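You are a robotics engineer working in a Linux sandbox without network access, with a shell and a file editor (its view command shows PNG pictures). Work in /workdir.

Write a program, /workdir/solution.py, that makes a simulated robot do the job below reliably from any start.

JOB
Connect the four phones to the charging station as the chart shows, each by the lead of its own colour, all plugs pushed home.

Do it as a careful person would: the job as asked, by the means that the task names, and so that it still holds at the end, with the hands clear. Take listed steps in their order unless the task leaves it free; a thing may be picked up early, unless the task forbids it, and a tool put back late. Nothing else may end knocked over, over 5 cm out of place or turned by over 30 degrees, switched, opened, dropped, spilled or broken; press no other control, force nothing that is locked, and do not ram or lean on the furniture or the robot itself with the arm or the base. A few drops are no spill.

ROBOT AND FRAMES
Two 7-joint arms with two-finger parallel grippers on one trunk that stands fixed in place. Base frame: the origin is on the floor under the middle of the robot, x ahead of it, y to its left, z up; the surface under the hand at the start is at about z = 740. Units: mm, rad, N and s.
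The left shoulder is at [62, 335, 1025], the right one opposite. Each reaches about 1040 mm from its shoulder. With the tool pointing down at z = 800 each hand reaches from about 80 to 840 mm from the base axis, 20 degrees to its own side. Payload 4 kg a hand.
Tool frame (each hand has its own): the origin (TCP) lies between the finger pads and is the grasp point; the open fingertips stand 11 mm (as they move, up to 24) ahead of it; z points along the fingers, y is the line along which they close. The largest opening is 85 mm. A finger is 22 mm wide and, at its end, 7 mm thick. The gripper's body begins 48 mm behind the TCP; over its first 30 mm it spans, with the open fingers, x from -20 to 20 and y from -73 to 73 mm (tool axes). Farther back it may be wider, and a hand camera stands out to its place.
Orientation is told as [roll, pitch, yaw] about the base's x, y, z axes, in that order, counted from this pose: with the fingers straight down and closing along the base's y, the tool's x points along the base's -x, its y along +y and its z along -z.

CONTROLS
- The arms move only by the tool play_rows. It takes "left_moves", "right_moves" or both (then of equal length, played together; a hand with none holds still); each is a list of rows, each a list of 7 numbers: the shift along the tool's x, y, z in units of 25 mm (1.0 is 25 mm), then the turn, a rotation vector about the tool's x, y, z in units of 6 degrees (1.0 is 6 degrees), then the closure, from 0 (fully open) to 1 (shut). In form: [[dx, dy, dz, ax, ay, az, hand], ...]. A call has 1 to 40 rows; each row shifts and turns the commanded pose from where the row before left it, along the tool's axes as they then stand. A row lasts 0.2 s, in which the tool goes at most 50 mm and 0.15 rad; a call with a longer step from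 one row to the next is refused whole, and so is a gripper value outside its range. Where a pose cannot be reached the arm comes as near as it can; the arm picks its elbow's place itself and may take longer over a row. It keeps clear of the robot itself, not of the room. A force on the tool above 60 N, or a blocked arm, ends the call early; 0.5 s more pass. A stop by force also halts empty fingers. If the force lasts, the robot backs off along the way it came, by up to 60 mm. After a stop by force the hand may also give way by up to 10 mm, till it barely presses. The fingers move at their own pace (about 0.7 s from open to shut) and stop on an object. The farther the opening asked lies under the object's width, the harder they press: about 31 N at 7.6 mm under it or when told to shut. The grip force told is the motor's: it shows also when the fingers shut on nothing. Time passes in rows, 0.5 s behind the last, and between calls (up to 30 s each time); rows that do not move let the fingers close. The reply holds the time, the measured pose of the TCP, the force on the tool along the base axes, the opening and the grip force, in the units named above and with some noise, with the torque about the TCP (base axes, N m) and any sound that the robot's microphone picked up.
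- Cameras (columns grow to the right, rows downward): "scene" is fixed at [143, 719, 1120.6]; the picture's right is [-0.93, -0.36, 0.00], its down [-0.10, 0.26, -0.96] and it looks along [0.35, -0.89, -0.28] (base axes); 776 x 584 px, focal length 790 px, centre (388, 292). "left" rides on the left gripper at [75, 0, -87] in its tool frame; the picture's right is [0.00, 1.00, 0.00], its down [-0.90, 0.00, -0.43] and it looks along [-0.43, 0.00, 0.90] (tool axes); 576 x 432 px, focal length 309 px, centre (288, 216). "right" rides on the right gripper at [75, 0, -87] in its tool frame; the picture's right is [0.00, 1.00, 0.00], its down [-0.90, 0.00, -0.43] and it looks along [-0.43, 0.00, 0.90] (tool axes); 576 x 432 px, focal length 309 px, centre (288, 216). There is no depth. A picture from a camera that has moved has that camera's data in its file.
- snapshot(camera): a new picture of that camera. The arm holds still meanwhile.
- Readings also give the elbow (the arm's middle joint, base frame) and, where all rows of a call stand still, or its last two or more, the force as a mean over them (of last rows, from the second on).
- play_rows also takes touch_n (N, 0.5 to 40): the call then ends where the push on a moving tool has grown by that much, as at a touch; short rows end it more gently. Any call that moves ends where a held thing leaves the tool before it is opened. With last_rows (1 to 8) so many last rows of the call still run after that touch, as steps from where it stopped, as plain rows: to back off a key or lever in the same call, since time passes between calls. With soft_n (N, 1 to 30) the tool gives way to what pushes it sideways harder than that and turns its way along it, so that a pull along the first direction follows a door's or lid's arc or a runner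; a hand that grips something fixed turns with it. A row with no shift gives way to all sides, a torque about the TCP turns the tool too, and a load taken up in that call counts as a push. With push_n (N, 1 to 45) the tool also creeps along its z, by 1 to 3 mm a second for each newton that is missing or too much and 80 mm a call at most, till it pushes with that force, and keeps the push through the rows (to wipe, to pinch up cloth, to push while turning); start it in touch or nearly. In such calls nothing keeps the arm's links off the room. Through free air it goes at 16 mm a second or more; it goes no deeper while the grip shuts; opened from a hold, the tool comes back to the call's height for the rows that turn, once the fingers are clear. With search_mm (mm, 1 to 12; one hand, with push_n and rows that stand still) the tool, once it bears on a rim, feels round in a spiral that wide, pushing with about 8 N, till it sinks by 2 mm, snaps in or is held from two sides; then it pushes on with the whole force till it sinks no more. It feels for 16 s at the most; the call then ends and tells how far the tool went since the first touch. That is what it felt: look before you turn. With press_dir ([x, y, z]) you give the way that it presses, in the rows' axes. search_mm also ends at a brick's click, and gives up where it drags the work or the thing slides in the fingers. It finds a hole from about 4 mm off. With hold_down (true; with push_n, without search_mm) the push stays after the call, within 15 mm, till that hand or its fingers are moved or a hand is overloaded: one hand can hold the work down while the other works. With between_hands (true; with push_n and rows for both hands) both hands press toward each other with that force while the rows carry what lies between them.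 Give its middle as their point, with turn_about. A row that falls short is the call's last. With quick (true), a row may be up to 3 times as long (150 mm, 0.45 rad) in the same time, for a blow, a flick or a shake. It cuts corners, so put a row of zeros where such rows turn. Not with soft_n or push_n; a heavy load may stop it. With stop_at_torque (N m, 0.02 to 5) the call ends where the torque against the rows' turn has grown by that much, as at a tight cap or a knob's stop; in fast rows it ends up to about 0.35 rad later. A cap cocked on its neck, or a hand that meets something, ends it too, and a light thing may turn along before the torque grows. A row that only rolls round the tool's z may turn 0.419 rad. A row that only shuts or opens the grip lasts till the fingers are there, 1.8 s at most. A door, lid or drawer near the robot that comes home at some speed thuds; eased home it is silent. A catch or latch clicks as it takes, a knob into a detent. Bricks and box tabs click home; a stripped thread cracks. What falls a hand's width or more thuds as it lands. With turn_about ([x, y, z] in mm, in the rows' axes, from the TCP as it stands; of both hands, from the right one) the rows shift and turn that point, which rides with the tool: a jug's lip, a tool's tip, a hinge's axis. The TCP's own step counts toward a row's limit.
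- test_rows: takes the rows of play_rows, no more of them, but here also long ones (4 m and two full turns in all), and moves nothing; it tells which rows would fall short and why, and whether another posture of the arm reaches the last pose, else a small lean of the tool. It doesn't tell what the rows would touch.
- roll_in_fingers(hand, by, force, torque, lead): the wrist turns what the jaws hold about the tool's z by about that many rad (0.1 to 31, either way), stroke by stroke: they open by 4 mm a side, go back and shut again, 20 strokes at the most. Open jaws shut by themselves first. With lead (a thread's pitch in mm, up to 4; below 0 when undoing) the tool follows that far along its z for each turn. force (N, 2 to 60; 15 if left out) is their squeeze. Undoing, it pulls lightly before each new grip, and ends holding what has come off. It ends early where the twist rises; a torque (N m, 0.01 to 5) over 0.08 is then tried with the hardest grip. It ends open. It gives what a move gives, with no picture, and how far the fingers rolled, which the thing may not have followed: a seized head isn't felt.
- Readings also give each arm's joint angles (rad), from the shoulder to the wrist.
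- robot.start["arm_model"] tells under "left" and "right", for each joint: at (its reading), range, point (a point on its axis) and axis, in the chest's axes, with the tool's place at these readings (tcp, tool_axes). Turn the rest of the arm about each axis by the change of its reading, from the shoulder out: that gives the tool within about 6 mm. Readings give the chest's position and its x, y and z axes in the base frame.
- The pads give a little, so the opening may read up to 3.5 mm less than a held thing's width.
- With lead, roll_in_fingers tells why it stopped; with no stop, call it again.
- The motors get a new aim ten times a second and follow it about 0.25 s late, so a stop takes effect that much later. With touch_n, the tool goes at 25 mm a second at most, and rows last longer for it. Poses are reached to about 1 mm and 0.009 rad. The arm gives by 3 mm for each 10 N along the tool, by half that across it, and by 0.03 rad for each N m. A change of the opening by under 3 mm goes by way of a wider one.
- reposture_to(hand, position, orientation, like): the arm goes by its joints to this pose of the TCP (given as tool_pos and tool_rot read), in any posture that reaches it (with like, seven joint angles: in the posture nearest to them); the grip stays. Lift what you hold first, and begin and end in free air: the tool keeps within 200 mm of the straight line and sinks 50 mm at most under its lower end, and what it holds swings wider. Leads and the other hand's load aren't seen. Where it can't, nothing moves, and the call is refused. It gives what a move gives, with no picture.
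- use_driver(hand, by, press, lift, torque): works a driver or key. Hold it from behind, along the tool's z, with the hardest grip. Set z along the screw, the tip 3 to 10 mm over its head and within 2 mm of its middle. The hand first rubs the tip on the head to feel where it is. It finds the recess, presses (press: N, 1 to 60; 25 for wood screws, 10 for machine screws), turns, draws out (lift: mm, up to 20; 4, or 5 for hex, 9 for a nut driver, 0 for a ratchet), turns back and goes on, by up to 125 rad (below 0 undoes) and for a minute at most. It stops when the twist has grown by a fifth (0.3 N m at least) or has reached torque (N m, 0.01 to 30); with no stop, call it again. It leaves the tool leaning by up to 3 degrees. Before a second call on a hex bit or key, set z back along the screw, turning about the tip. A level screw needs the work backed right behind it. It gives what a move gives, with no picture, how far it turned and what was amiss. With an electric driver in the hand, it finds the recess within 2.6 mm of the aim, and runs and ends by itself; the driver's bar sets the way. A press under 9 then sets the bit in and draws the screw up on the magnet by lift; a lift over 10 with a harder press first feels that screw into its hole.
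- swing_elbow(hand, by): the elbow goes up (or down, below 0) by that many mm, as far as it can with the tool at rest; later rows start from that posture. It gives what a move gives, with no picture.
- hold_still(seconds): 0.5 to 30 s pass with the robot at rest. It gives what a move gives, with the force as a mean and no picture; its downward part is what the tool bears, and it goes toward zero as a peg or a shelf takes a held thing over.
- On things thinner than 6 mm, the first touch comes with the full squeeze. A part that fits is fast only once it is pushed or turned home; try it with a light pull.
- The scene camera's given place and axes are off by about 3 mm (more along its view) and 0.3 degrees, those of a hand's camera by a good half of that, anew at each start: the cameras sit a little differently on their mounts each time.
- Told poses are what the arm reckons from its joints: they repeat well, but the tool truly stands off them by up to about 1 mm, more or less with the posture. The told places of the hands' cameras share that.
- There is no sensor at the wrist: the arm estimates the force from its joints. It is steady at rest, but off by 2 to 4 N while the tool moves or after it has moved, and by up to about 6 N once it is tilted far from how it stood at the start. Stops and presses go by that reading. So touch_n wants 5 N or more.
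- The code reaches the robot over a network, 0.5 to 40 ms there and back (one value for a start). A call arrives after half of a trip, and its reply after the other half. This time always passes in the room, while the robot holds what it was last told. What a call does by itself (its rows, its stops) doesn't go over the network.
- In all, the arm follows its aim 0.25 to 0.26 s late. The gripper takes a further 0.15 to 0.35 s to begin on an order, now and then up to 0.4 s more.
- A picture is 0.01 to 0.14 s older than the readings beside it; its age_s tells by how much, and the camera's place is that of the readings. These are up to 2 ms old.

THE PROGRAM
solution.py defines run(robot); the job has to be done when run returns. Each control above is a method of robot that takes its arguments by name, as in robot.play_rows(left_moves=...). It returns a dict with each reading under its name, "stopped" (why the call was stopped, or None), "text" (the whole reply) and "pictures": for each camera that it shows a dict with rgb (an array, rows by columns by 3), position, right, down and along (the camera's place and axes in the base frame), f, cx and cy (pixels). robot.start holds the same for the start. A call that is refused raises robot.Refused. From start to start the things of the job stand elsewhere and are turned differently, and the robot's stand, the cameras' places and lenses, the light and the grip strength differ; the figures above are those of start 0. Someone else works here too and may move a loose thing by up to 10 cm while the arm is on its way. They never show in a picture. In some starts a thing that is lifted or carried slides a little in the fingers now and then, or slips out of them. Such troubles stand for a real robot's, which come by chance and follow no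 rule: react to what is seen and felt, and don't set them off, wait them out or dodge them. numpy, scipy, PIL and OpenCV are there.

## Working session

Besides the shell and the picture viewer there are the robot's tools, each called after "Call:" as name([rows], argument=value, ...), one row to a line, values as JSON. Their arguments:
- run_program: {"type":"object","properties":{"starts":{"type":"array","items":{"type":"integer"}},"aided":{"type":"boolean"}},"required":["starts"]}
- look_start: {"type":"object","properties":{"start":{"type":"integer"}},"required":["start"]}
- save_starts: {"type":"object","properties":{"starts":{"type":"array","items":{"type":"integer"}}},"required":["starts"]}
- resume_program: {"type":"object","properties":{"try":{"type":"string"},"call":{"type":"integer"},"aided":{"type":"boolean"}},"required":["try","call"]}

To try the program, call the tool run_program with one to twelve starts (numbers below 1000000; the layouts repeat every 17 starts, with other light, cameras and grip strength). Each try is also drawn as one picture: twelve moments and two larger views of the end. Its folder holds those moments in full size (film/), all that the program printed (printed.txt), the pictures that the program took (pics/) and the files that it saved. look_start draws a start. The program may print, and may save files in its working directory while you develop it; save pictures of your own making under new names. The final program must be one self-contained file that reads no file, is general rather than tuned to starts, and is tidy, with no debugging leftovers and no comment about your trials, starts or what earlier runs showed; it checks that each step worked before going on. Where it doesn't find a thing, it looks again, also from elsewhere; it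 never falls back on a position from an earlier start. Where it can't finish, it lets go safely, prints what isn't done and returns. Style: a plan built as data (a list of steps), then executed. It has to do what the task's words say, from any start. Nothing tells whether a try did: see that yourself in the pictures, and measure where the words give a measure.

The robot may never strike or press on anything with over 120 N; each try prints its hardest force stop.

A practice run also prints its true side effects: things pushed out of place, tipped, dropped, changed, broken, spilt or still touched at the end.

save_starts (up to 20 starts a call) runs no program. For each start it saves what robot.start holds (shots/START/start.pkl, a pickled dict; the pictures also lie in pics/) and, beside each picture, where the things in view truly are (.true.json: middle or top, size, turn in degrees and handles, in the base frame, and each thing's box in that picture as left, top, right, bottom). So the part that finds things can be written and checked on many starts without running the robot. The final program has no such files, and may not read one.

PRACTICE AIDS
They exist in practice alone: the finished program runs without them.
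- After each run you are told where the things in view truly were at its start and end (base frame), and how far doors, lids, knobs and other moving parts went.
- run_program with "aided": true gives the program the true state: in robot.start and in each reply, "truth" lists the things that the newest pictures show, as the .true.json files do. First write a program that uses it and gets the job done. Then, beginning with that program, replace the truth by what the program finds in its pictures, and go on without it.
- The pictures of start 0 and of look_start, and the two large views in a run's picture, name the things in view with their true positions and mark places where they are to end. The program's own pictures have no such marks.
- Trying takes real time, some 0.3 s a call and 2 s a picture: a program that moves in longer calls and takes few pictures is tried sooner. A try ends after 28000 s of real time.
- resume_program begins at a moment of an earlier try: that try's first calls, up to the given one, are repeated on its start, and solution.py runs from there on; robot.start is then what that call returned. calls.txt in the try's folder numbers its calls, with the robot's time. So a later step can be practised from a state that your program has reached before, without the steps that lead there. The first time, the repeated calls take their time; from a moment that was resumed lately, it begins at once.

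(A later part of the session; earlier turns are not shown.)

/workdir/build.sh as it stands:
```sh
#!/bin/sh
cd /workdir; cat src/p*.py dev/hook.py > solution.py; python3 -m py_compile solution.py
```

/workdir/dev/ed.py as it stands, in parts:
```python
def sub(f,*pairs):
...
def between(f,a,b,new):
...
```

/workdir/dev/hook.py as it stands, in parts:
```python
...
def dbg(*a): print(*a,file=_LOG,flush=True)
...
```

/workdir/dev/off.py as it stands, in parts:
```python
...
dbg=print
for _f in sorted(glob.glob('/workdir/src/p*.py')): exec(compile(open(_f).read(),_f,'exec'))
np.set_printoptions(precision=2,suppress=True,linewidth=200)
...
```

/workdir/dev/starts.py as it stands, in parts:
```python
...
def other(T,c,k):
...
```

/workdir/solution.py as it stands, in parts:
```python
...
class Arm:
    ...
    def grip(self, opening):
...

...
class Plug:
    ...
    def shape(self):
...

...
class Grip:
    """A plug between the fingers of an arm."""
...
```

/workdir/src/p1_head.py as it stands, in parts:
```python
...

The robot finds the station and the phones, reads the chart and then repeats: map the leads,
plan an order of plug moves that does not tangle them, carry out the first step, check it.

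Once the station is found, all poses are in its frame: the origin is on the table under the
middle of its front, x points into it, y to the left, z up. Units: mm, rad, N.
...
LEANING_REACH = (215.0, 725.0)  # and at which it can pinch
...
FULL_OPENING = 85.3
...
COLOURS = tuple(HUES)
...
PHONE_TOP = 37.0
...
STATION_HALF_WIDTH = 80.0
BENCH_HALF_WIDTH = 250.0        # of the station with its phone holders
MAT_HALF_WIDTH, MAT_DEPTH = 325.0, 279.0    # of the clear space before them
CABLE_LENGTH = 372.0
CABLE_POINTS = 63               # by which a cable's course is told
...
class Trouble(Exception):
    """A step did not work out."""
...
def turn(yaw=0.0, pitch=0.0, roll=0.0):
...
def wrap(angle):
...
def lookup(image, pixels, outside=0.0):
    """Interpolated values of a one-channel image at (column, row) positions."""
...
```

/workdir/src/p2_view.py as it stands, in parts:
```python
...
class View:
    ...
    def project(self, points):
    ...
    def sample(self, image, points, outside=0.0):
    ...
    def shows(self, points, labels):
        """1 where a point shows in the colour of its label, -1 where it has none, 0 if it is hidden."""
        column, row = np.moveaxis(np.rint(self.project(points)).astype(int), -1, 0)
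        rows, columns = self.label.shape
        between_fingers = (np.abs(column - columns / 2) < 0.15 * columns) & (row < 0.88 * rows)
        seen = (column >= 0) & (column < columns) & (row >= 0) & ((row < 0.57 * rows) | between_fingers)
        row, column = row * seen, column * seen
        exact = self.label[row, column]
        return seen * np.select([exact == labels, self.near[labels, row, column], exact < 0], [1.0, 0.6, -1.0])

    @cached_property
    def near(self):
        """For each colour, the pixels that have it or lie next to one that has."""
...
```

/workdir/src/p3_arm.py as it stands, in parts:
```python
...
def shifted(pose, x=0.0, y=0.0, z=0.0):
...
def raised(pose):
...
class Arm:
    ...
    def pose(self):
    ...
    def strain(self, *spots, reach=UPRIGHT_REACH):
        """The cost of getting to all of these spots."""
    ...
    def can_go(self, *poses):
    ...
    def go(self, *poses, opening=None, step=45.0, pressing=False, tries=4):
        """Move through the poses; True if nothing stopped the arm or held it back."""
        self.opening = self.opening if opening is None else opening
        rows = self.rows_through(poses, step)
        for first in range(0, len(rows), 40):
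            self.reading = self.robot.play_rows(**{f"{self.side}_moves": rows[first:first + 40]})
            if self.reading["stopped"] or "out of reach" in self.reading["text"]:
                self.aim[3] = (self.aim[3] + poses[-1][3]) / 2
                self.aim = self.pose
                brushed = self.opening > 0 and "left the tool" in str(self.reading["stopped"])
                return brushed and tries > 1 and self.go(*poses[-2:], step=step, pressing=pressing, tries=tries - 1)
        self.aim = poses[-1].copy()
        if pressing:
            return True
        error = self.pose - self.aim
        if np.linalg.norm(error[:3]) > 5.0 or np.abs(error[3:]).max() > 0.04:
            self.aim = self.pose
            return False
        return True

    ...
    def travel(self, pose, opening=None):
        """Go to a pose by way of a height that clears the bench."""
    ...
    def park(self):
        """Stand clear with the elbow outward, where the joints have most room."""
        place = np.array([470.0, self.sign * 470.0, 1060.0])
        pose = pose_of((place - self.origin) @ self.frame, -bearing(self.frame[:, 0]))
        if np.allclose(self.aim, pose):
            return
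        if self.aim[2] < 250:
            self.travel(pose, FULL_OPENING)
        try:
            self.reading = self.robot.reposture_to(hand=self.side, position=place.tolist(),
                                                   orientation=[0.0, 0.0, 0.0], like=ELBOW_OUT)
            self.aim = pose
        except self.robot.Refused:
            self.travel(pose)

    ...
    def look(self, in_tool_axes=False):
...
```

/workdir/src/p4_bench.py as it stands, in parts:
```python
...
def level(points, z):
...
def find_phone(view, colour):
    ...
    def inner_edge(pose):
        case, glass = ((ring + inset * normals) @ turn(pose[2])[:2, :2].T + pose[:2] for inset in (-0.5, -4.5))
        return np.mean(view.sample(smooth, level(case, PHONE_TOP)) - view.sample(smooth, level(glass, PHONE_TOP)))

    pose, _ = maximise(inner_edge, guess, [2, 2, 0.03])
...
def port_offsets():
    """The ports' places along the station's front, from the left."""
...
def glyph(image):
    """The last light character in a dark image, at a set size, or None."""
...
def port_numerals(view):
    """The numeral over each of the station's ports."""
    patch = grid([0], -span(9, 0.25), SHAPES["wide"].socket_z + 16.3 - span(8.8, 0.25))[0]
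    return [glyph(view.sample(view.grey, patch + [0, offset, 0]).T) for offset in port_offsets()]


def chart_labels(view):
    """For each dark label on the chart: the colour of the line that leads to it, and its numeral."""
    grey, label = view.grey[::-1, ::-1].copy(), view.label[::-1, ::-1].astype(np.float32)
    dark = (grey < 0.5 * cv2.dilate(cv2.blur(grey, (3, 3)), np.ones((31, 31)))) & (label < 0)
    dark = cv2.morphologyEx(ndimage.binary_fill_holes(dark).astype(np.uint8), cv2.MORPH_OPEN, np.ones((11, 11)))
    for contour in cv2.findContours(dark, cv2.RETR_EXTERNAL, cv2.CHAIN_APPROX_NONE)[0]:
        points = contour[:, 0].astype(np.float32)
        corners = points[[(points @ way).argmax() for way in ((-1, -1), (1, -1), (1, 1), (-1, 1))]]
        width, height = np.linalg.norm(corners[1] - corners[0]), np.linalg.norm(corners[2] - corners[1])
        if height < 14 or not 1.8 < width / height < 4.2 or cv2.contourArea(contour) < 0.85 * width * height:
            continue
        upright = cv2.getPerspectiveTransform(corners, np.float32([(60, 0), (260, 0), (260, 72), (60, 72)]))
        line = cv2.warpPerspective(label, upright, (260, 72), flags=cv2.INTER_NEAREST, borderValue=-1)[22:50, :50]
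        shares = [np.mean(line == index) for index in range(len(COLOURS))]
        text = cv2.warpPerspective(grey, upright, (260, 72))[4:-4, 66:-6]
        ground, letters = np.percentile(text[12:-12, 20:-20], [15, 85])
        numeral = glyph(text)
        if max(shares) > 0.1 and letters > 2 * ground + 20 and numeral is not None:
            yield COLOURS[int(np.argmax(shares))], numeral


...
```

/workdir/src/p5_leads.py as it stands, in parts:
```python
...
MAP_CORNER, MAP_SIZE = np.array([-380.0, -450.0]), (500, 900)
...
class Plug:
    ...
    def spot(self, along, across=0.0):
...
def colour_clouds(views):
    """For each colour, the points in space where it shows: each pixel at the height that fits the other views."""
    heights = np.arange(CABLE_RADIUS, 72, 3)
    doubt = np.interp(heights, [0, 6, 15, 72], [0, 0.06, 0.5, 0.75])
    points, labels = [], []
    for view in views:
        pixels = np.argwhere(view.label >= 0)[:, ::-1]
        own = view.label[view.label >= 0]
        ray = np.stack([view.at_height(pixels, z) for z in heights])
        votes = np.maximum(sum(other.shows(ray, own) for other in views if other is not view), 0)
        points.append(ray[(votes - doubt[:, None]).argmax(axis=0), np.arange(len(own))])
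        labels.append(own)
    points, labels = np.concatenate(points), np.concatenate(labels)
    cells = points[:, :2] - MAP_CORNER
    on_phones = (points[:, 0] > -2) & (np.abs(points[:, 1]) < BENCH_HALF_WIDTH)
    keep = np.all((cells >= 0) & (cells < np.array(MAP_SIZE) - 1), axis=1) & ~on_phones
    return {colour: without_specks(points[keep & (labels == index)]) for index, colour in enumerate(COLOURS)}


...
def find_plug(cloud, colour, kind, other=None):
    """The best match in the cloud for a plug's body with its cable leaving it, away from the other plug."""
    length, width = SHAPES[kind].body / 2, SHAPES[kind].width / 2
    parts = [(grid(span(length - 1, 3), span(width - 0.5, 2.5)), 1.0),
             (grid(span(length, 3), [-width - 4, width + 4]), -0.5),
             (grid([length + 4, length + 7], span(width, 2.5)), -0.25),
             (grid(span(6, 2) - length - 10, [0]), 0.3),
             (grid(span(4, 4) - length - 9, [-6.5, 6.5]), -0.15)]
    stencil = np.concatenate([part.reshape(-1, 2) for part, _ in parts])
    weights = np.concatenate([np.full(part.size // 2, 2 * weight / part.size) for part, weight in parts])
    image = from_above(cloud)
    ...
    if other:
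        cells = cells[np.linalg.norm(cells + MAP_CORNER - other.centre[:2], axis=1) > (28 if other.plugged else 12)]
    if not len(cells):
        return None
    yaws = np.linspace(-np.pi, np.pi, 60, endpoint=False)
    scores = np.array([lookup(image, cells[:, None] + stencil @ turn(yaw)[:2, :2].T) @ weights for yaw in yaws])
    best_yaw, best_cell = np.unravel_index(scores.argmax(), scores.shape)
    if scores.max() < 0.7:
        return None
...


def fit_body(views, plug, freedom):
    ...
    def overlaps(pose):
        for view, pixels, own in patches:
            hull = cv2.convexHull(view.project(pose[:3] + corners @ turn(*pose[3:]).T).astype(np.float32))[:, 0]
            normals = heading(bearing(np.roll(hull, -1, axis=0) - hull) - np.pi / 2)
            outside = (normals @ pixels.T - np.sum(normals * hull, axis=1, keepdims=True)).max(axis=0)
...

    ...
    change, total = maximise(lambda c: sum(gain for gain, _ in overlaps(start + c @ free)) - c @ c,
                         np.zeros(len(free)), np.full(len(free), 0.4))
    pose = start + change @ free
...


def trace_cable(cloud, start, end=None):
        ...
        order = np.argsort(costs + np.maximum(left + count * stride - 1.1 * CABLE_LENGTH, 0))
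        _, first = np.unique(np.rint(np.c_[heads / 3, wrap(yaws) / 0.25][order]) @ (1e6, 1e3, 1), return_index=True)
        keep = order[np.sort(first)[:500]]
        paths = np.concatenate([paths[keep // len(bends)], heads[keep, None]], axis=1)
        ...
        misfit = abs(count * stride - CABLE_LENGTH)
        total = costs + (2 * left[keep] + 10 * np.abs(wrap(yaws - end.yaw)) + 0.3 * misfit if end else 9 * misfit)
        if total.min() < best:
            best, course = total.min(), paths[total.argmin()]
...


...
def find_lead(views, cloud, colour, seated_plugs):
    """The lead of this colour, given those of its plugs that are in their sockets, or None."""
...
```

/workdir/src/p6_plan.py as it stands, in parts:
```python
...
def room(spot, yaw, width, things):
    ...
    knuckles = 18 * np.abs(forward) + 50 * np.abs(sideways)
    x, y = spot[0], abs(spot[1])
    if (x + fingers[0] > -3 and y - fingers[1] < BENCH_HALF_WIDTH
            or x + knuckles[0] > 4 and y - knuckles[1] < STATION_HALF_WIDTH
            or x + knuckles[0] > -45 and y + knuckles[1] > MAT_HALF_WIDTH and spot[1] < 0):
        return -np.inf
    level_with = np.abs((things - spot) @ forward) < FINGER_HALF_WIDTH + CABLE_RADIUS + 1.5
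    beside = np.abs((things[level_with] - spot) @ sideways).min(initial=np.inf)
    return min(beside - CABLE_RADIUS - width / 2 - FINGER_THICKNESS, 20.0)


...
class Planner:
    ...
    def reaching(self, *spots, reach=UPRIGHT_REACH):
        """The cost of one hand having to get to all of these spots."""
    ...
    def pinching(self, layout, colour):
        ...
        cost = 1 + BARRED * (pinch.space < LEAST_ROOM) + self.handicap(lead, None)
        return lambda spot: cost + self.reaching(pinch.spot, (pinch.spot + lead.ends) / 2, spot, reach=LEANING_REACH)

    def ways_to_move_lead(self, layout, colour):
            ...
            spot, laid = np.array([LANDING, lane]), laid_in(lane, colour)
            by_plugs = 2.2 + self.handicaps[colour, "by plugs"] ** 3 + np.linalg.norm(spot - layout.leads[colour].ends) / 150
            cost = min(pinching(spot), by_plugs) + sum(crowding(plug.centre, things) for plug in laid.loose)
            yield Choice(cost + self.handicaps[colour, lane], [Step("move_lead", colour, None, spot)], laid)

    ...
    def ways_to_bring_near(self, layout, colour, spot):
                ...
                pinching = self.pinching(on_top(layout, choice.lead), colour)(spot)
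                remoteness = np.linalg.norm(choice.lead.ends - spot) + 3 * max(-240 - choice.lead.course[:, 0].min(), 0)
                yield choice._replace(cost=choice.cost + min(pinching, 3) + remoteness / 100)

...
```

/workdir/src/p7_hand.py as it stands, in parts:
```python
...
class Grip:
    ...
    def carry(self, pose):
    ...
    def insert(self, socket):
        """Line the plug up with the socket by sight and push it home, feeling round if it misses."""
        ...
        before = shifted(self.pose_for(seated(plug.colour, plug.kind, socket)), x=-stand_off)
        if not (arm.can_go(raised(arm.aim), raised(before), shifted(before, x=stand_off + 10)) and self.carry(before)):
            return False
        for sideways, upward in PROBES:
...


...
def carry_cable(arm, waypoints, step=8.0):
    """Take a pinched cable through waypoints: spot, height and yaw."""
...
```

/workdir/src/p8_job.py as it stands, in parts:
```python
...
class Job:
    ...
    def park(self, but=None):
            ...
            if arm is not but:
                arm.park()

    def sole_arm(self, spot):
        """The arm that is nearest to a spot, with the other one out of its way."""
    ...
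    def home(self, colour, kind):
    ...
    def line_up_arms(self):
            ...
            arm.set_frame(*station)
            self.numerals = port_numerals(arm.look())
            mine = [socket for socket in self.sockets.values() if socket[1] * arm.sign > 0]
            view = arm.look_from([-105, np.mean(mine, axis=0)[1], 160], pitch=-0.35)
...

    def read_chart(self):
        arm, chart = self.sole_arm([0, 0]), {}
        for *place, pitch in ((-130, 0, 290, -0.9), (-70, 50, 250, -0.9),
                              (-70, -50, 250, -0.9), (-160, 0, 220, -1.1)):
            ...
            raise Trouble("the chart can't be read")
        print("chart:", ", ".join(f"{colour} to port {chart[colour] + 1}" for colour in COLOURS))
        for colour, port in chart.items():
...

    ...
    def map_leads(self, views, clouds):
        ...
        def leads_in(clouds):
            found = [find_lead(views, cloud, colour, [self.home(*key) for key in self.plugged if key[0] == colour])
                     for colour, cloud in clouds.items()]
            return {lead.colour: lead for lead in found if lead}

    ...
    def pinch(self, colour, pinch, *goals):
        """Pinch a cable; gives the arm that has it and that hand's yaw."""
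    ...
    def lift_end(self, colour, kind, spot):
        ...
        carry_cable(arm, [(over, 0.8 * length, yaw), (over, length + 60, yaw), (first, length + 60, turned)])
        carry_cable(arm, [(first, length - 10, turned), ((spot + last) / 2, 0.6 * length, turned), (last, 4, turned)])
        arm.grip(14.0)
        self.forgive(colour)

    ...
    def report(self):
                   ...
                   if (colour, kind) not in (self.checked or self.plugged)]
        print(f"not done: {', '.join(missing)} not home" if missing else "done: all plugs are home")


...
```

```bash
cd /workdir && cp -r src old/src_020 && python3 - <<'E'
import sys; sys.path.insert(0,'dev')
from ed import *
between('src/p1_head.py','The robot finds the station','Once the station is found','''The robot finds the phones and the station and reads the chart. Then it repeats: map the leads,
plan the steps that are left, carry out the first. A step lays a lead where it is free of the
others, or pushes one plug into its socket; the next map shows whether it worked. At the end each
plug is looked at from straight above, and pressed again if it is not home.

''')
sub('src/p1_head.py',
("MAT_HALF_WIDTH, MAT_DEPTH = 325.0, 279.0    # of the clear space before them\n",
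 "MAT_HALF_WIDTH = 325.0          # of the clear space before them; other work stands to its right\nMAT_DEPTH = 279.0\n"))
sub('src/p2_view.py',
("""        exact = self.label[row, column]
        return seen * np.select([exact == labels, self.near[labels, row, column], exact < 0], [1.0, 0.6, -1.0])
""","""        exact, near = self.label[row, column], self.near[labels, row, column]
        return seen * np.select([exact == labels, near, exact < 0], [1.0, 0.6, -1.0])
"""))
sub('src/p3_arm.py',
("""                brushed = self.opening > 0 and "left the tool" in str(self.reading["stopped"])
                return brushed and tries > 1 and self.go(*poses[-2:], step=step, pressing=pressing, tries=tries - 1)
""","""                brushed = self.opening > 0 and "left the tool" in str(self.reading["stopped"])
                if brushed and tries > 1:
                    return self.go(*poses[-2:], step=step, pressing=pressing, tries=tries - 1)
                return False
"""),
("""        if self.aim[2] < 250:
            self.travel(pose, FULL_OPENING)
""","""        if self.aim[2] < 250 and not self.travel(pose, FULL_OPENING):
            self.go(shifted(self.aim, z=pose[2] - self.aim[2]))
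"""))
sub('src/p4_bench.py',
("""        case, glass = ((ring + inset * normals) @ turn(pose[2])[:2, :2].T + pose[:2] for inset in (-0.5, -4.5))
        return np.mean(view.sample(smooth, level(case, PHONE_TOP)) - view.sample(smooth, level(glass, PHONE_TOP)))
""","""        case, glass = (level((ring - inset * normals) @ turn(pose[2])[:2, :2].T + pose[:2], PHONE_TOP)
                       for inset in (0.5, 4.5))
        return np.mean(view.sample(smooth, case) - view.sample(smooth, glass))
"""),
('''    """The numeral over each of the station's ports."""''','''    """The numeral over each of the station's ports, or None if one doesn't show."""'''),
("""    return [glyph(view.sample(view.grey, patch + [0, offset, 0]).T) for offset in port_offsets()]
""","""    numerals = [glyph(view.sample(view.grey, patch + [0, offset, 0]).T) for offset in port_offsets()]
    return numerals if all(numeral is not None for numeral in numerals) else None
"""),
("""    dark = cv2.morphologyEx(ndimage.binary_fill_holes(dark).astype(np.uint8), cv2.MORPH_OPEN, np.ones((11, 11)))
""","""    dark = ndimage.binary_fill_holes(dark).astype(np.uint8)
    dark = cv2.morphologyEx(dark, cv2.MORPH_OPEN, np.ones((11, 11)))
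"""),
("""        line = cv2.warpPerspective(label, upright, (260, 72), flags=cv2.INTER_NEAREST, borderValue=-1)[22:50, :50]
        shares = [np.mean(line == index) for index in range(len(COLOURS))]
""","""        colours = cv2.warpPerspective(label, upright, (260, 72), flags=cv2.INTER_NEAREST, borderValue=-1)
        shares = [np.mean(colours[22:50, :50] == index) for index in range(len(COLOURS))]
"""))
sub('src/p5_leads.py',
('"""For each colour, the points in space where it shows: each pixel at the height that fits the other views."""',
 '"""For each colour, where in space it shows: each pixel at the height that fits the other views."""'),
("""        cells = cells[np.linalg.norm(cells + MAP_CORNER - other.centre[:2], axis=1) > (28 if other.plugged else 12)]
""","""        apart = np.linalg.norm(cells + MAP_CORNER - other.centre[:2], axis=1)
        cells = cells[apart > (28 if other.plugged else 12)]
"""),
("""    scores = np.array([lookup(image, cells[:, None] + stencil @ turn(yaw)[:2, :2].T) @ weights for yaw in yaws])
""","""    scores = np.array([lookup(image, cells[:, None] + stencil @ turn(yaw)[:2, :2].T) @ weights
                       for yaw in yaws])
"""),
("""            hull = cv2.convexHull(view.project(pose[:3] + corners @ turn(*pose[3:]).T).astype(np.float32))[:, 0]
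""","""            shown = view.project(pose[:3] + corners @ turn(*pose[3:]).T)
            hull = cv2.convexHull(shown.astype(np.float32))[:, 0]
"""),
("                         np.zeros(len(free))","                             np.zeros(len(free))"),
("""        _, first = np.unique(np.rint(np.c_[heads / 3, wrap(yaws) / 0.25][order]) @ (1e6, 1e3, 1), return_index=True)
""","""        states = np.rint(np.c_[heads / 3, wrap(yaws) / 0.25]) @ (1e6, 1e3, 1)
        _, first = np.unique(states[order], return_index=True)
"""),
("""        total = costs + (2 * left[keep] + 10 * np.abs(wrap(yaws - end.yaw)) + 0.3 * misfit if end else 9 * misfit)
""","""        if end:
            total = costs + 2 * left[keep] + 10 * np.abs(wrap(yaws - end.yaw)) + 0.3 * misfit
        else:
            total = costs + 9 * misfit
"""))
sub('src/p6_plan.py',
("""    x, y = spot[0], abs(spot[1])
    if (x + fingers[0] > -3 and y - fingers[1] < BENCH_HALF_WIDTH
            or x + knuckles[0] > 4 and y - knuckles[1] < STATION_HALF_WIDTH
            or x + knuckles[0] > -45 and y + knuckles[1] > MAT_HALF_WIDTH and spot[1] < 0):
        return -np.inf
""","""    x, y = spot
    at_holders = x + fingers[0] > -3 and abs(y) - fingers[1] < BENCH_HALF_WIDTH
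    at_station = x + knuckles[0] > 4 and abs(y) - knuckles[1] < STATION_HALF_WIDTH
    at_other_work = x + knuckles[0] > -45 and y - knuckles[1] < -MAT_HALF_WIDTH
    if at_holders or at_station or at_other_work:
        return -np.inf
"""),
("""        return lambda spot: cost + self.reaching(pinch.spot, (pinch.spot + lead.ends) / 2, spot, reach=LEANING_REACH)
""","""        halfway = (pinch.spot + lead.ends) / 2
        return lambda spot: cost + self.reaching(pinch.spot, halfway, spot, reach=LEANING_REACH)
"""),
("""            by_plugs = 2.2 + self.handicaps[colour, "by plugs"] ** 3 + np.linalg.norm(spot - layout.leads[colour].ends) / 150
""","""            way = np.linalg.norm(spot - layout.leads[colour].ends)
            by_plugs = 2.2 + self.handicaps[colour, "by plugs"] ** 3 + way / 150
"""),
("""                remoteness = np.linalg.norm(choice.lead.ends - spot) + 3 * max(-240 - choice.lead.course[:, 0].min(), 0)
""","""                overhang = max(-240 - choice.lead.course[:, 0].min(), 0)
                remoteness = np.linalg.norm(choice.lead.ends - spot) + 3 * overhang
"""))
sub('src/p7_hand.py',
("""        if not (arm.can_go(raised(arm.aim), raised(before), shifted(before, x=stand_off + 10)) and self.carry(before)):
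""","""        way = raised(arm.aim), raised(before), shifted(before, x=stand_off + 10)
        if not (arm.can_go(*way) and self.carry(before)):
"""))
sub('src/p8_job.py',
("            self.numerals = port_numerals(arm.look())\n","            self.numerals = port_numerals(arm.look()) or self.numerals\n"),
("""        arm, chart = self.sole_arm([0, 0]), {}
""","""        \"\"\"Match the chart's numerals with the ports'. The farther arm has more room to tilt its hand.\"\"\"
        if not self.numerals:
            raise Trouble("the ports' numbers can't be read")
        arm, chart = max(self.arms, key=lambda arm: arm.strain([0, 0])), {}
"""),
("""        print("chart:",""","""        arm.park()
        print("chart:","""),
("""            found = [find_lead(views, cloud, colour, [self.home(*key) for key in self.plugged if key[0] == colour])
""","""            plugs = [self.home(*key) for key in sorted(self.plugged)]
            found = [find_lead(views, cloud, colour, [plug for plug in plugs if plug.colour == colour])
"""),
("""        carry_cable(arm, [(first, length - 10, turned), ((spot + last) / 2, 0.6 * length, turned), (last, 4, turned)])
""","""        laying = [(first, length - 10), ((spot + last) / 2, 0.6 * length), (last, 4)]
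        carry_cable(arm, [(place, height, turned) for place, height in laying])
"""),
("""        print(f"not done: {', '.join(missing)} not home" if missing else "done: all plugs are home")
""","""        if missing:
            print("not done; still to be pushed home:", ", ".join(missing))
        else:
            print("done: all plugs are home")
"""))
E
cat > final.sh <<'E'
#!/bin/sh
cd /workdir; python3 - <<'P'
import glob,re
s=''.join(open(f).read() for f in sorted(glob.glob('src/p*.py')))
s=re.sub(r'(?m)^\s*?[ ]*dbg\w*\(.*\n','',s) if False else ''.join(l for l in s.splitlines(True) if not re.match(r'\s*dbg\w*\(',l))
open('solution.py','w').write(s.rstrip()+'\n')
P
python3 -m py_compile solution.py && python3 dev/lint.py solution.py; awk 'length>110{print FILENAME": "FNR": "length}' solution.py; wc -l solution.py
E
chmod +x final.sh; ./final.sh
```

```text
undefined set()
unused {'run'}
solution.py: 1043: 112
solution.py: 1120: 111
solution.py: 1160: 112
solution.py: 1433: 112
1576 solution.py
```

```bash
cd /workdir && cat > dev/faults.py <<'E'


# ======== development: injected faults
import random as _random
_R=_random.Random(); _LEFT=Counter(drop=2,cable=1,height=3)
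_carry0,_cable0,_insert0=Grip.carry,carry_cable,Grip.insert
def _chance(name,p):
    if _LEFT[name]>0 and _R.random()<p:
        _LEFT[name]-=1; return True
def _carry(self,pose):
    if _chance('drop',0.2):
        arm=self.arm; t=_R.random(); dbg('FAULT drop',self.plug,round(t,2))
        arm.go(raised(arm.aim),raised(arm.aim)+(raised(pose)-raised(arm.aim))*t,step=18.0)
        arm.grip(self.plug.shape.width+8); arm.grip(0.0)
    return _carry0(self,pose)
def _cable(arm,waypoints,step=8.0):
    if _chance('cable',0.15):
        k=_R.randrange(len(waypoints)); dbg('FAULT cable',waypoints[k][1])
        _cable0(arm,waypoints[:k+1],step); arm.grip(12.0); arm.grip(0.0); waypoints=waypoints[k:k+1]
    return _cable0(arm,waypoints,step)
def _insert(self,socket):
    if _chance('height',0.35):
        d=_R.choice([-3.0,-2.0,-1.2,1.5]); dbg('FAULT height',self.plug,d); self.height+=d
    return _insert0(self,socket)
Grip.carry,carry_cable,Grip.insert=_carry,_cable,_insert
MOST_STEPS=32
E
cat > buildf.sh <<'E'
#!/bin/sh
cd /workdir; cat src/p*.py dev/hook.py dev/faults.py > solution.py; python3 -m py_compile solution.py
E
chmod +x buildf.sh; ./buildf.sh; cat dev/sm.py
```

```text
import sys,glob,re,numpy as np
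for d in sorted(glob.glob(f'/workdir/runs/{sys.argv[1]}*')):
    out=[];gaps=[];F=0
    for l in open(d+'/log.txt'):
        if l.startswith('PLAN'): out.append(''.join(re.findall(r"'([^']*)'",l)[:1]))
        elif l.startswith('TROUBLE'): out.append('<'+l[8:].strip()+'>')
        elif 'press short' in l and 'False' in l: out.append('(P%.1f)'%float(l.split()[2]))
        elif 'NOT OK' in l: out.append('(NOK %s)'%l.split('NOT OK')[1].strip()[:40])
        elif l.startswith('   slide'):
            s=float(l.split()[1])
            if abs(s)>1.8: out.append('(slid%.1f)'%s)
            if 'None' in l: out.append('(nosock)')
        elif l.startswith('   pinch') and not 1.9<float(l.split()[-1])<3.7: out.append('(w%s)'%l.split()[-1])
        elif 'home?' in l: gaps.append(l.split()[2][0]+l.split()[-1])
        if l.startswith('    go'):
            f=np.linalg.norm(eval(re.search(r'F (\[[^]]*\])',l).group(1))); F=max(F,f)
    print(d.split('/')[-1],' '.join(out),'| F%.0f'%F,' '.join(gaps))
```

Call:
run_program(starts=[45,36,44,40,35,38])

```text
start 45: the program ran to its end; ended at 920 s after 594 calls; force stops 0; side effects: none; picture: runs/021_start45/film.png
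truly, at the start (base frame, mm): red lead middle [266.0, -52.0, 743.0]; wide red plug middle [383.0, -28.0, 744.0], turned -103.0 degrees; slim red plug middle [359.0, -126.0, 744.0], turned -103.0 degrees; green lead middle [302.0, 94.0, 742.0]; wide green plug middle [409.0, 146.0, 744.0], turned -89.0 degrees; slim green plug middle [410.0, 46.0, 743.0], turned -89.0 degrees; yellow lead middle [339.0, -321.0, 742.0]; wide yellow plug middle [457.0, -323.0, 744.0], turned -116.0 degrees; slim yellow plug middle [414.0, -413.0, 743.0], turned -116.0 degrees; blue lead middle [336.0, -126.0, 742.0]; wide blue plug middle [445.0, -79.0, 744.0], turned -91.0 degrees; slim blue plug middle [443.0, -179.0, 743.0], turned -91.0 degrees; return label middle [468.0, -505.0, 815.0], turned -90.0 degrees; red cased phone middle [546.0, 93.0, 771.0], turned -90.0 degrees; label feeder middle [516.0, -505.0, 777.0], turned -90.0 degrees; green cased phone middle [546.0, 13.0, 771.0], turned -90.0 degrees
truly, at the end (base frame, mm): red lead middle [377.0, 5.0, 770.0]; wide red plug middle [466.0, -83.0, 773.0], turned -90.0 degrees; slim red plug middle [467.0, 93.0, 771.0], turned -90.0 degrees; green lead middle [376.0, -62.0, 768.0]; wide green plug middle [467.0, -147.0, 774.0], turned -90.0 degrees; slim green plug middle [467.0, 13.0, 771.0], turned -90.0 degrees; yellow lead middle [369.0, -148.0, 757.0]; wide yellow plug middle [467.0, -51.0, 774.0], turned -90.0 degrees; slim yellow plug middle [468.0, -243.0, 771.0], turned -90.0 degrees; blue lead middle [364.0, -251.0, 754.0]; wide blue plug middle [467.0, -179.0, 774.0], turned -90.0 degrees; slim blue plug middle [468.0, -323.0, 771.0], turned -90.0 degrees; return label middle [468.0, -505.0, 815.0], turned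 -90.0 degrees; label feeder middle [516.0, -505.0, 777.0], turned -90.0 degrees; blue cased phone middle [546.0, -323.0, 771.0], turned -90.0 degrees; slim charger middle [320.0, -455.0, 748.0], turned 0.0 degrees
chart: red to port 2, green to port 4, yellow to port 1, blue to port 5
the wide green plug slipped out of the fingers; looking again
the slim red plug slipped out of the fingers; looking again
done: all plugs are home
END 8 maps 18

start 36: the program ran to its end; ended at 815 s after 532 calls; force stops 0; side effects: none; picture: runs/021_start36/film.png
truly, at the start (base frame, mm): red lead middle [400.0, -102.0, 742.0]; wide red plug middle [497.0, -33.0, 744.0], turned -80.0 degrees; slim red plug middle [514.0, -132.0, 743.0], turned -80.0 degrees; green lead middle [462.0, 212.0, 742.0]; wide green plug middle [553.0, 289.0, 744.0], turned -75.0 degrees; slim green plug middle [579.0, 192.0, 743.0], turned -75.0 degrees; yellow lead middle [474.0, -188.0, 742.0]; wide yellow plug middle [601.0, -177.0, 744.0], turned -121.0 degrees; slim yellow plug middle [549.0, -263.0, 743.0], turned -121.0 degrees; blue lead middle [409.0, 82.0, 742.0]; wide blue plug middle [523.0, 114.0, 744.0], turned -99.0 degrees; slim blue plug middle [508.0, 16.0, 743.0], turned -99.0 degrees; slim charger middle [470.0, -355.0, 748.0], turned 0.0 degrees; green cased phone middle [696.0, 113.0, 771.0], turned -90.0 degrees; red cased phone middle [696.0, 193.0, 771.0], turned -90.0 degrees; return label middle [618.0, -405.0, 815.0], turned -90.0 degrees
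truly, at the end (base frame, mm): red lead middle [531.0, 109.0, 772.0]; wide red plug middle [617.0, 17.0, 774.0], turned -90.0 degrees; slim red plug middle [617.0, 194.0, 771.0], turned -90.0 degrees; green lead middle [525.0, 37.0, 768.0]; wide green plug middle [617.0, -47.0, 774.0], turned -90.0 degrees; slim green plug middle [617.0, 113.0, 771.0], turned -90.0 degrees; yellow lead middle [520.0, -60.0, 756.0]; wide yellow plug middle [617.0, 49.0, 774.0], turned -90.0 degrees; slim yellow plug middle [618.0, -143.0, 771.0], turned -90.0 degrees; blue lead middle [514.0, -151.0, 756.0]; wide blue plug middle [616.0, -79.0, 774.0], turned -90.0 degrees; slim blue plug middle [618.0, -223.0, 771.0], turned -90.0 degrees; return label middle [618.0, -405.0, 815.0], turned -90.0 degrees; foam-packed phone middle [470.0, -445.0, 748.0], turned 0.0 degrees; teal mailer left inner wall middle [497.0, -549.0, 741.0], turned to -0.0 degrees (shut 90.0, open 0.0); slim charger middle [470.0, -355.0, 748.0], turned 0.0 degrees
truly, parts that move: teal mailer left inner wall turns from 90 (shut) to 0 (open) degrees: -0 at the start, -0 to -0 on the way, -0 at the end
chart: red to port 2, green to port 4, yellow to port 1, blue to port 5
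a cable slipped out of the fingers; looking again
done: all plugs are home
END 8 maps 16

start 44: the program ran to its end; ended at 900 s after 595 calls; force stops 0; side effects: none; picture: runs/021_start44/film.png
truly, at the start (base frame, mm): red lead middle [424.0, -123.0, 742.0]; wide red plug middle [509.0, -41.0, 744.0], turned -71.0 degrees; slim red plug middle [542.0, -135.0, 743.0], turned -71.0 degrees; green lead middle [488.0, 242.0, 742.0]; wide green plug middle [604.0, 269.0, 744.0], turned -102.0 degrees; slim green plug middle [583.0, 171.0, 743.0], turned -102.0 degrees; yellow lead middle [462.0, -293.0, 742.0]; wide yellow plug middle [533.0, -216.0, 744.0], turned -55.0 degrees; slim yellow plug middle [590.0, -299.0, 743.0], turned -55.0 degrees; blue lead middle [478.0, 130.0, 742.0]; wide blue plug middle [597.0, 130.0, 744.0], turned -115.0 degrees; slim blue plug middle [555.0, 39.0, 743.0], turned -115.0 degrees; slim charger middle [470.0, -355.0, 748.0], turned 0.0 degrees; return label middle [618.0, -405.0, 815.0], turned -90.0 degrees; yellow cased phone middle [696.0, -143.0, 771.0], turned -90.0 degrees; blue cased phone middle [696.0, -223.0, 771.0], turned -90.0 degrees
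truly, at the end (base frame, mm): red lead middle [535.0, 100.0, 762.0]; wide red plug middle [617.0, 17.0, 774.0], turned -90.0 degrees; slim red plug middle [617.0, 193.0, 771.0], turned -90.0 degrees; green lead middle [533.0, 40.0, 758.0]; wide green plug middle [617.0, -47.0, 774.0], turned -90.0 degrees; slim green plug middle [617.0, 113.0, 771.0], turned -90.0 degrees; yellow lead middle [521.0, -32.0, 756.0]; wide yellow plug middle [617.0, 49.0, 774.0], turned -90.0 degrees; slim yellow plug middle [617.0, -142.0, 771.0], turned -90.0 degrees; blue lead middle [514.0, -149.0, 754.0]; wide blue plug middle [617.0, -79.0, 774.0], turned -90.0 degrees; slim blue plug middle [618.0, -223.0, 771.0], turned -90.0 degrees; return label middle [618.0, -405.0, 815.0], turned -90.0 degrees; foam-packed phone middle [470.0, -445.0, 748.0], turned 0.0 degrees; teal mailer left inner wall middle [497.0, -549.0, 741.0], turned to -0.0 degrees (shut 90.0, open 0.0); slim charger middle [470.0, -356.0, 748.0], turned 2.0 degrees
truly, parts that move: teal mailer left inner wall turns from 90 (shut) to 0 (open) degrees: -0 at the start, -0 to -0 on the way, -0 at the end
chart: red to port 2, green to port 4, yellow to port 1, blue to port 5
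the wide green plug slipped out of the fingers; looking again
the wide green plug did not go in; looking again
the slim yellow plug slipped out of the fingers; looking again
done: all plugs are home
END 8 maps 18

start 40: the program ran to its end; ended at 1098 s after 707 calls; force stops 0; side effects: none; picture: runs/021_start40/film.png
truly, at the start (base frame, mm): red lead middle [311.0, 89.0, 744.0]; wide red plug middle [407.0, 160.0, 744.0], turned -78.0 degrees; slim red plug middle [426.0, 62.0, 744.0], turned -80.0 degrees; green lead middle [322.0, 247.0, 743.0]; wide green plug middle [397.0, 341.0, 744.0], turned -62.0 degrees; slim green plug middle [439.0, 250.0, 743.0], turned -66.0 degrees; yellow lead middle [316.0, -8.0, 743.0]; wide yellow plug middle [434.0, -16.0, 744.0], turned -117.0 degrees; slim yellow plug middle [387.0, -104.0, 743.0], turned -119.0 degrees; blue lead middle [337.0, 144.0, 743.0]; wide blue plug middle [434.0, 204.0, 745.0], turned -87.0 degrees; slim blue plug middle [453.0, 107.0, 743.0], turned -84.0 degrees; red cased phone middle [596.0, 293.0, 771.0], turned -90.0 degrees; green cased phone middle [596.0, 213.0, 771.0], turned -90.0 degrees; blue cased phone middle [596.0, -123.0, 771.0], turned -90.0 degrees; yellow cased phone middle [596.0, -43.0, 771.0], turned -90.0 degrees
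truly, at the end (base frame, mm): red lead middle [438.0, 203.0, 762.0]; wide red plug middle [517.0, 117.0, 774.0], turned -90.0 degrees; slim red plug middle [517.0, 293.0, 771.0], turned -90.0 degrees; green lead middle [434.0, 144.0, 759.0]; wide green plug middle [517.0, 53.0, 774.0], turned -90.0 degrees; slim green plug middle [517.0, 213.0, 771.0], turned -90.0 degrees; yellow lead middle [418.0, 53.0, 757.0]; wide yellow plug middle [515.0, 149.0, 775.0], turned -90.0 degrees; slim yellow plug middle [517.0, -43.0, 770.0], turned -90.0 degrees; blue lead middle [414.0, -51.0, 755.0]; wide blue plug middle [517.0, 21.0, 774.0], turned -90.0 degrees; slim blue plug middle [517.0, -123.0, 771.0], turned -90.0 degrees; return label middle [518.0, -305.0, 815.0], turned -90.0 degrees; teal mailer left back ear middle [474.0, -526.0, 741.0], turned to 0.0 degrees (shut 90.0, open 0.0); teal mailer left wall top middle [397.0, -482.0, 741.0], turned to -0.0 degrees (shut 90.0, open 0.0); teal mailer left inner wall middle [397.0, -450.0, 741.0], turned to -0.0 degrees (shut 90.0, open 0.0)
truly, parts that move: teal mailer left inner wall turns from 90 (shut) to 0 (open) degrees: -0 at the start, -0 to -0 on the way, -0 at the end; teal mailer left back ear turns from 90 (shut) to 0 (open) degrees: 0 at the start, 0 to 0 on the way, 0 at the end; teal mailer left wall top turns from 90 (shut) to 0 (open) degrees: -0 at the start, -0 to -0 on the way, -0 at the end
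chart: red to port 2, green to port 4, yellow to port 1, blue to port 5
the slim red plug slipped out of the fingers; looking again
the slim red plug slipped out of the fingers; looking again
a cable slipped out of the fingers; looking again
done: all plugs are home
END 8 maps 22

start 35: the program did not end by itself; ended at 1088 s after 692 calls; force stops 0; side effects: the physics blew up; ct red lead is still touched; ct green lead is still touched; ct yellow lead is still touched; ct blue lead is still touched; picture: runs/021_start35/film.png
truly, at the start (base frame, mm): red lead middle [311.0, -132.0, 743.0]; wide red plug middle [385.0, -32.0, 744.0], turned -60.0 degrees; slim red plug middle [424.0, -124.0, 744.0], turned -58.0 degrees; green lead middle [252.0, 128.0, 740.0]; wide green plug middle [364.0, 170.0, 744.0], turned -94.0 degrees; slim green plug middle [355.0, 71.0, 744.0], turned -94.0 degrees; yellow lead middle [324.0, -196.0, 743.0]; wide yellow plug middle [442.0, -184.0, 744.0], turned -107.0 degrees; slim yellow plug middle [409.0, -278.0, 743.0], turned -108.0 degrees; blue lead middle [387.0, 90.0, 742.0]; wide blue plug middle [471.0, 175.0, 744.0], turned -69.0 degrees; slim blue plug middle [506.0, 81.0, 743.0], turned -69.0 degrees; red cased phone middle [596.0, 193.0, 771.0], turned -90.0 degrees; green cased phone middle [596.0, 113.0, 771.0], turned -90.0 degrees; return label middle [518.0, -405.0, 815.0], turned -90.0 degrees; blue cased phone middle [596.0, -223.0, 771.0], turned -90.0 degrees
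truly, parts that move: teal mailer left inner wall turns from 90 (shut) to 0 (open) degrees: -0 at the start, -0 to -0 on the way, -0 at the end
chart: red to port 2, green to port 4, yellow to port 1, blue to port 5
a cable slipped out of the fingers; looking again
the slim green plug slipped out of the fingers; looking again
the wide green plug slipped out of the fingers; looking again

start 38: the program ran to its end; ended at 1184 s after 801 calls; force stops 0; side effects: none; picture: runs/021_start38/film.png
truly, at the start (base frame, mm): red lead middle [377.0, 19.0, 744.0]; wide red plug middle [477.0, 96.0, 744.0], turned -87.0 degrees; slim red plug middle [481.0, -4.0, 743.0], turned -87.0 degrees; green lead middle [329.0, 271.0, 742.0]; wide green plug middle [448.0, 277.0, 744.0], turned -112.0 degrees; slim green plug middle [410.0, 185.0, 743.0], turned -112.0 degrees; yellow lead middle [316.0, -61.0, 741.0]; wide yellow plug middle [423.0, -9.0, 744.0], turned -89.0 degrees; slim yellow plug middle [425.0, -109.0, 743.0], turned -89.0 degrees; blue lead middle [436.0, 68.0, 746.0]; wide blue plug middle [540.0, 88.0, 744.0], turned -94.0 degrees; slim blue plug middle [533.0, -12.0, 744.0], turned -94.0 degrees; red cased phone middle [646.0, 243.0, 771.0], turned -90.0 degrees; green cased phone middle [646.0, 163.0, 771.0], turned -90.0 degrees; yellow cased phone middle [646.0, -93.0, 771.0], turned -90.0 degrees; return label middle [568.0, -355.0, 815.0], turned -90.0 degrees
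truly, at the end (base frame, mm): red lead middle [482.0, 149.0, 771.0]; slim red plug middle [567.0, 243.0, 771.0], turned -90.0 degrees; green lead middle [483.0, 88.0, 759.0]; wide green plug middle [566.0, 3.0, 774.0], turned -91.0 degrees; yellow lead middle [468.0, 3.0, 756.0]; slim yellow plug middle [567.0, -93.0, 771.0], turned -90.0 degrees; blue lead middle [468.0, -83.0, 761.0]; wide blue plug middle [567.0, -29.0, 774.0], turned -90.0 degrees; slim blue plug middle [567.0, -173.0, 771.0], turned -90.0 degrees; return label middle [568.0, -355.0, 815.0], turned -90.0 degrees; teal mailer left inner wall middle [447.0, -500.0, 741.0], turned to -0.0 degrees (shut 90.0, open 0.0); foam-packed phone middle [420.0, -395.0, 748.0], turned 0.0 degrees; teal mailer left wall top middle [447.0, -532.0, 741.0], turned to -0.0 degrees (shut 90.0, open 0.0); teal mailer left outer wall middle [447.0, -564.0, 741.0], turned to -0.0 degrees (shut 90.0, open 0.0); teal mailer left back ear middle [524.0, -576.0, 741.0], turned to 0.0 degrees (shut 90.0, open 0.0); label feeder middle [616.0, -355.0, 777.0], turned -90.0 degrees
truly, parts that move: teal mailer left inner wall turns from 90 (shut) to 0 (open) degrees: -0 at the start, -0 to -0 on the way, -0 at the end; teal mailer left wall top turns from 90 (shut) to 0 (open) degrees: -0 at the start, -0 to -0 on the way, -0 at the end; teal mailer left outer wall turns from 90 (shut) to 0 (open) degrees: -0 at the start, -0 to -0 on the way, -0 at the end; teal mailer left back ear turns from 90 (shut) to 0 (open) degrees: 0 at the start, 0 to 0 on the way, 0 at the end
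chart: red to port 2, green to port 4, yellow to port 1, blue to port 5
the wide green plug slipped out of the fingers; looking again
the fingers did not close squarely on the wide green plug; looking again
the wide green plug slipped out of the fingers; looking again
the fingers did not close squarely on the wide green plug; looking again
not done; still to be pushed home: the slim blue plug
END 8 maps 24
```

```bash
cd /workdir && sed -i "s/        elif l.startswith('TROUBLE')/        elif l.startswith('FAULT'): out.append('{'+l[6:].strip().replace('the ','').replace(' plug','')+'}')\n        elif l.startswith('TROUBLE')/" dev/sm.py && python3 dev/sm.py 021; tail -22 runs/021_start35/log.txt | cut -c1-220
```

```text
021_start35 hop-sr@-163 hop-wg@281 LEAD-g@278 {cable 230} <a cable slipped out of the fingers> LEAD-y@-250 LEAD-y@256 LEAD-r@-250 LEAD-b@146 LEAD-r@14 (w1.6) LEAD-b@-250 (w1.2) LEAD-y@-118 in-wr in-sr in-sg {drop slim green 0.94} <the slim green plug slipped out of the fingers> hop-wg@308 {drop wide green 0.04} <the wide green plug slipped out of the fingers> hop-wg@308 LEAD-g@278 (w1.6) in-sg in-wg {height wide green -1.2} in-sy in-wy in-wb {height wide blue -2.0} lift-sb@-159 (NOK stopped in row 1: the simulation cannot ) | F19923121 
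021_start36 LEAD-b@-250 {cable 285.0} <a cable slipped out of the fingers> LEAD-r@212 LEAD-y@-74 in-sy {height slim yellow -1.2} in-wy {height wide yellow -3.0} (slid-2.4) (P8.6) (slid-2.2) LEAD-r@-250 hop-sb@-91 LEAD-b@-118 in-sg in-wg LEAD-r@278 in-sr in-wr {height wide red -1.2} in-sb in-wb  | F36 s-1.0 s-0.6 w0.0 w0.2 w0.2 w0.2 s-0.8 s-0.8
021_start38 LEAD-r@-250 {cable 80} LEAD-b@-206 in-sg {height slim green -1.2} (slid-2.8) in-wg {height wide green -1.2} {drop wide green 0.64} <the wide green plug slipped out of the fingers> in-wg <the fingers did not close squarely on the wide green plug> lift-wg@223 in-wg {drop wide green 0.53} <the wide green plug slipped out of the fingers> in-wg <the fingers did not close squarely on the wide green plug> lift-wg@223 (w1.7) in-wg (slid1.8) LEAD-b@278 in-sy in-wy {height wide yellow -1.2} LEAD-b@278 LEAD-b@278 LEAD-b@-118 LEAD-r@278 in-sr in-wr in-sb in-wb press-sb (P-3.0) (P-3.1) (P-3.2) (P-3.2) (P-3.2) press-sb (P-3.6) (P-3.8) (P-3.8) (P-3.9) (P-3.9)  | F22 s7.6 s-0.8 w0.4 w0.2 w0.0 w0.0 s-1.0 s-1.2 s7.2 s-0.6 w0.2 w0.2 w0.0 w0.0 s7.6 s-1.0 s7.8 s-0.6 w0.0 w0.0 w0.0 w0.0 s-1.6 s-0.8
021_start40 hop-wb@167 hop-sr@-111 {drop slim red 0.02} <the slim red plug slipped out of the fingers> hop-sr@-101 {drop slim red 0.26} <the slim red plug slipped out of the fingers> hop-sr@-99 LEAD-y@-250 {cable 60} <a cable slipped out of the fingers> LEAD-y@-184 LEAD-g@256 LEAD-r@-52 LEAD-b@-250 LEAD-g@278 in-wr in-sr in-sg {height slim green 1.5} in-wg {height wide green -1.2} (slid-2.0) LEAD-b@278 (w1.6) LEAD-y@-118 in-sy {height slim yellow 1.5} in-wy (slid2.0) (P1.1) LEAD-b@-206 (w1.6) in-wb in-sb  | F26 s-1.0 s-0.8 w0.2 w0.2 w0.2 w1.4 s-0.8 s-0.8
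021_start44 LEAD-b@-228 {cable 6} LEAD-g@278 in-wr in-sr in-sg in-wg {height wide green -3.0} {drop wide green 0.76} <the wide green plug slipped out of the fingers> in-wg <the wide green plug did not go in> in-wg LEAD-b@278 LEAD-y@-118 LEAD-y@-96 in-sy {height slim yellow -2.0} {drop slim yellow 0.53} <the slim yellow plug slipped out of the fingers> in-sy in-wy LEAD-b@-206 in-wb {height wide blue -2.0} in-sb  | F29 s-1.0 s-0.8 w0.2 w0.2 w0.6 w0.2 s-0.8 s-0.8
021_start45 LEAD-r@168 {cable 6} LEAD-y@278 LEAD-b@-118 in-sb {height slim blue -2.0} in-wb LEAD-y@14 in-wy {height wide yellow 1.5} (slid2.0) in-sy LEAD-r@-206 in-sg in-wg {height wide green -3.0} {drop wide green 0.19} <the wide green plug slipped out of the fingers> in-wg LEAD-r@278 in-sr {drop slim red 0.69} <the slim red plug slipped out of the fingers> LEAD-r@256 (w1.4) in-sr in-wr  | F23 s-0.6 s-0.4 w0.2 w0.4 w0.2 w0.6 s-0.4 s-0.6
    go r t=1067.0 [-130.31 -190.    174.04    0.      0.45    0.  ] err [-0.59 -0.16  0.16  0.08  0.    0.  ] F [-0.4, -0.9, -0.4] w 85.2  q [-0.4  1.  -1.4  1.6  0.6  1.6  2.1] 
  LOOK v179_r_survey
    go r t=1068.2 [  -9.44 -230.    194.36    0.      0.05    0.  ] err [-0.51  0.8   0.04  0.08  0.6  -0.2 ] F [-1.1, -0.9, -0.4] w 85.2  q [-0.5  0.9 -1.4  1.5  0.9  1.5  2.2] 
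  LOOK v180_r_survey
    go r t=1070.0 [ -54.82 -455.45  320.     -0.      0.      0.  ] err [-0.5 -0.2  1.5 -0.2  0.2  0.7] F [-0.2, 0.0, -1.9] w 85.2  q [-1.1  0.8 -1.7  1.4  0.8  1.7  2.7] 
    go l t=1073.0 [-130.31  190.    174.04    0.      0.45    0.  ] err [-0.85 -1.34 -0.04  0.24  0.    0.5 ] F [-0.7, 2.6, 0.0] w 84.8  q [-0.3  0.9 -1.2  1.6  0.5  1.5  2.2] 
  LOOK v181_l_survey
    go l t=1074.3 [ -9.44 230.   194.36   0.     0.05   0.  ] err [ 0.47 -0.6   0.04 -0.16  0.2  -0.4 ] F [1.0, 0.2, 0.3] w 84.8  q [-0.4  0.8 -1.2  1.5  0.8  1.4  2.3] 
  LOOK v182_l_survey
    go l t=1076.5 [-54.38 484.89 320.     0.     0.     0.  ] err [-0.3 -0.1  0.4 -0.2  0.3 -0.3] F [-0.3, 0.1, -0.3] w 84.8  q [-1.1  0.7 -1.5  1.4  0.7  1.6  2.8] 
   covers []
MAP 22 sb [ -74 -280    3] -36
   cost 5.267357790935418 []
PLAN ['lift-sb@-159', 'in-sb']
    go r t=1081.4 [ -57.31 -293.64  100.     -0.71    0.      0.  ] err [-0.22 -0.81  0.1   0.11 -0.2  -0.2 ] F [-0.2, -0.5, -0.2] w 85.2  q [-0.6  0.8 -1.1  1.9  0.9  1.   1.5] 
  LOOK v183_r_look_down
    go r t=1083.3 [-116.09 -246.98   54.     -0.71   -0.      0.  ] err [-1.08 -0.6   0.7  -0.29 -0.2   0.2 ] F [-1.2, -1.4, -1.6] w 12.0  q [-0.5  0.8 -1.   2.1  1.   0.8  1.2] 
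    go r t=1084.6 [-116.09 -246.98   36.     -0.71   -0.      0.  ] err [ 1.03  0.4  -0.4  -0.09  0.    0.2 ] F [-0.2, -1.5, -0.2] w 12.0  q [-0.5  0.9 -1.   2.1  1.1  0.8  1.2] 
    go r t=1085.9 [-116.09 -246.98   24.     -0.71   -0.      0.  ] err [ 1.92 -0.31  0.3  -0.29 -0.2   0.3 ] F [1.4, -1.3, 2.8] w 11.6  q [-0.4  0.9 -1.   2.1  1.1  0.8  1.1] 
    go r t=1087.2 [-116.09 -246.98   24.     -0.71   -0.      0.  ] err [ 0.52 -0.3   0.1  -0.09 -0.2   0.2 ] F [-0.8, -2.2, 2.0] w 2.8  q [-0.4  0.9 -1.   2.1  1.1  0.8  1.1] 
   pinch [-114.17 -244.74] -2.953483259628226 2.8
    go r t=1088.3 [ -85.   -159.    146.      0.04   -0.      0.  ] err [  38.69  806.24 -845.4   261.71   84.8  -282.1 ] F [-17884334.0, -3680350.9, 7970970.0] w 85.6 pop q [ -21.7    6.7   -8.7   44.5 -252.    13.9  -2
```

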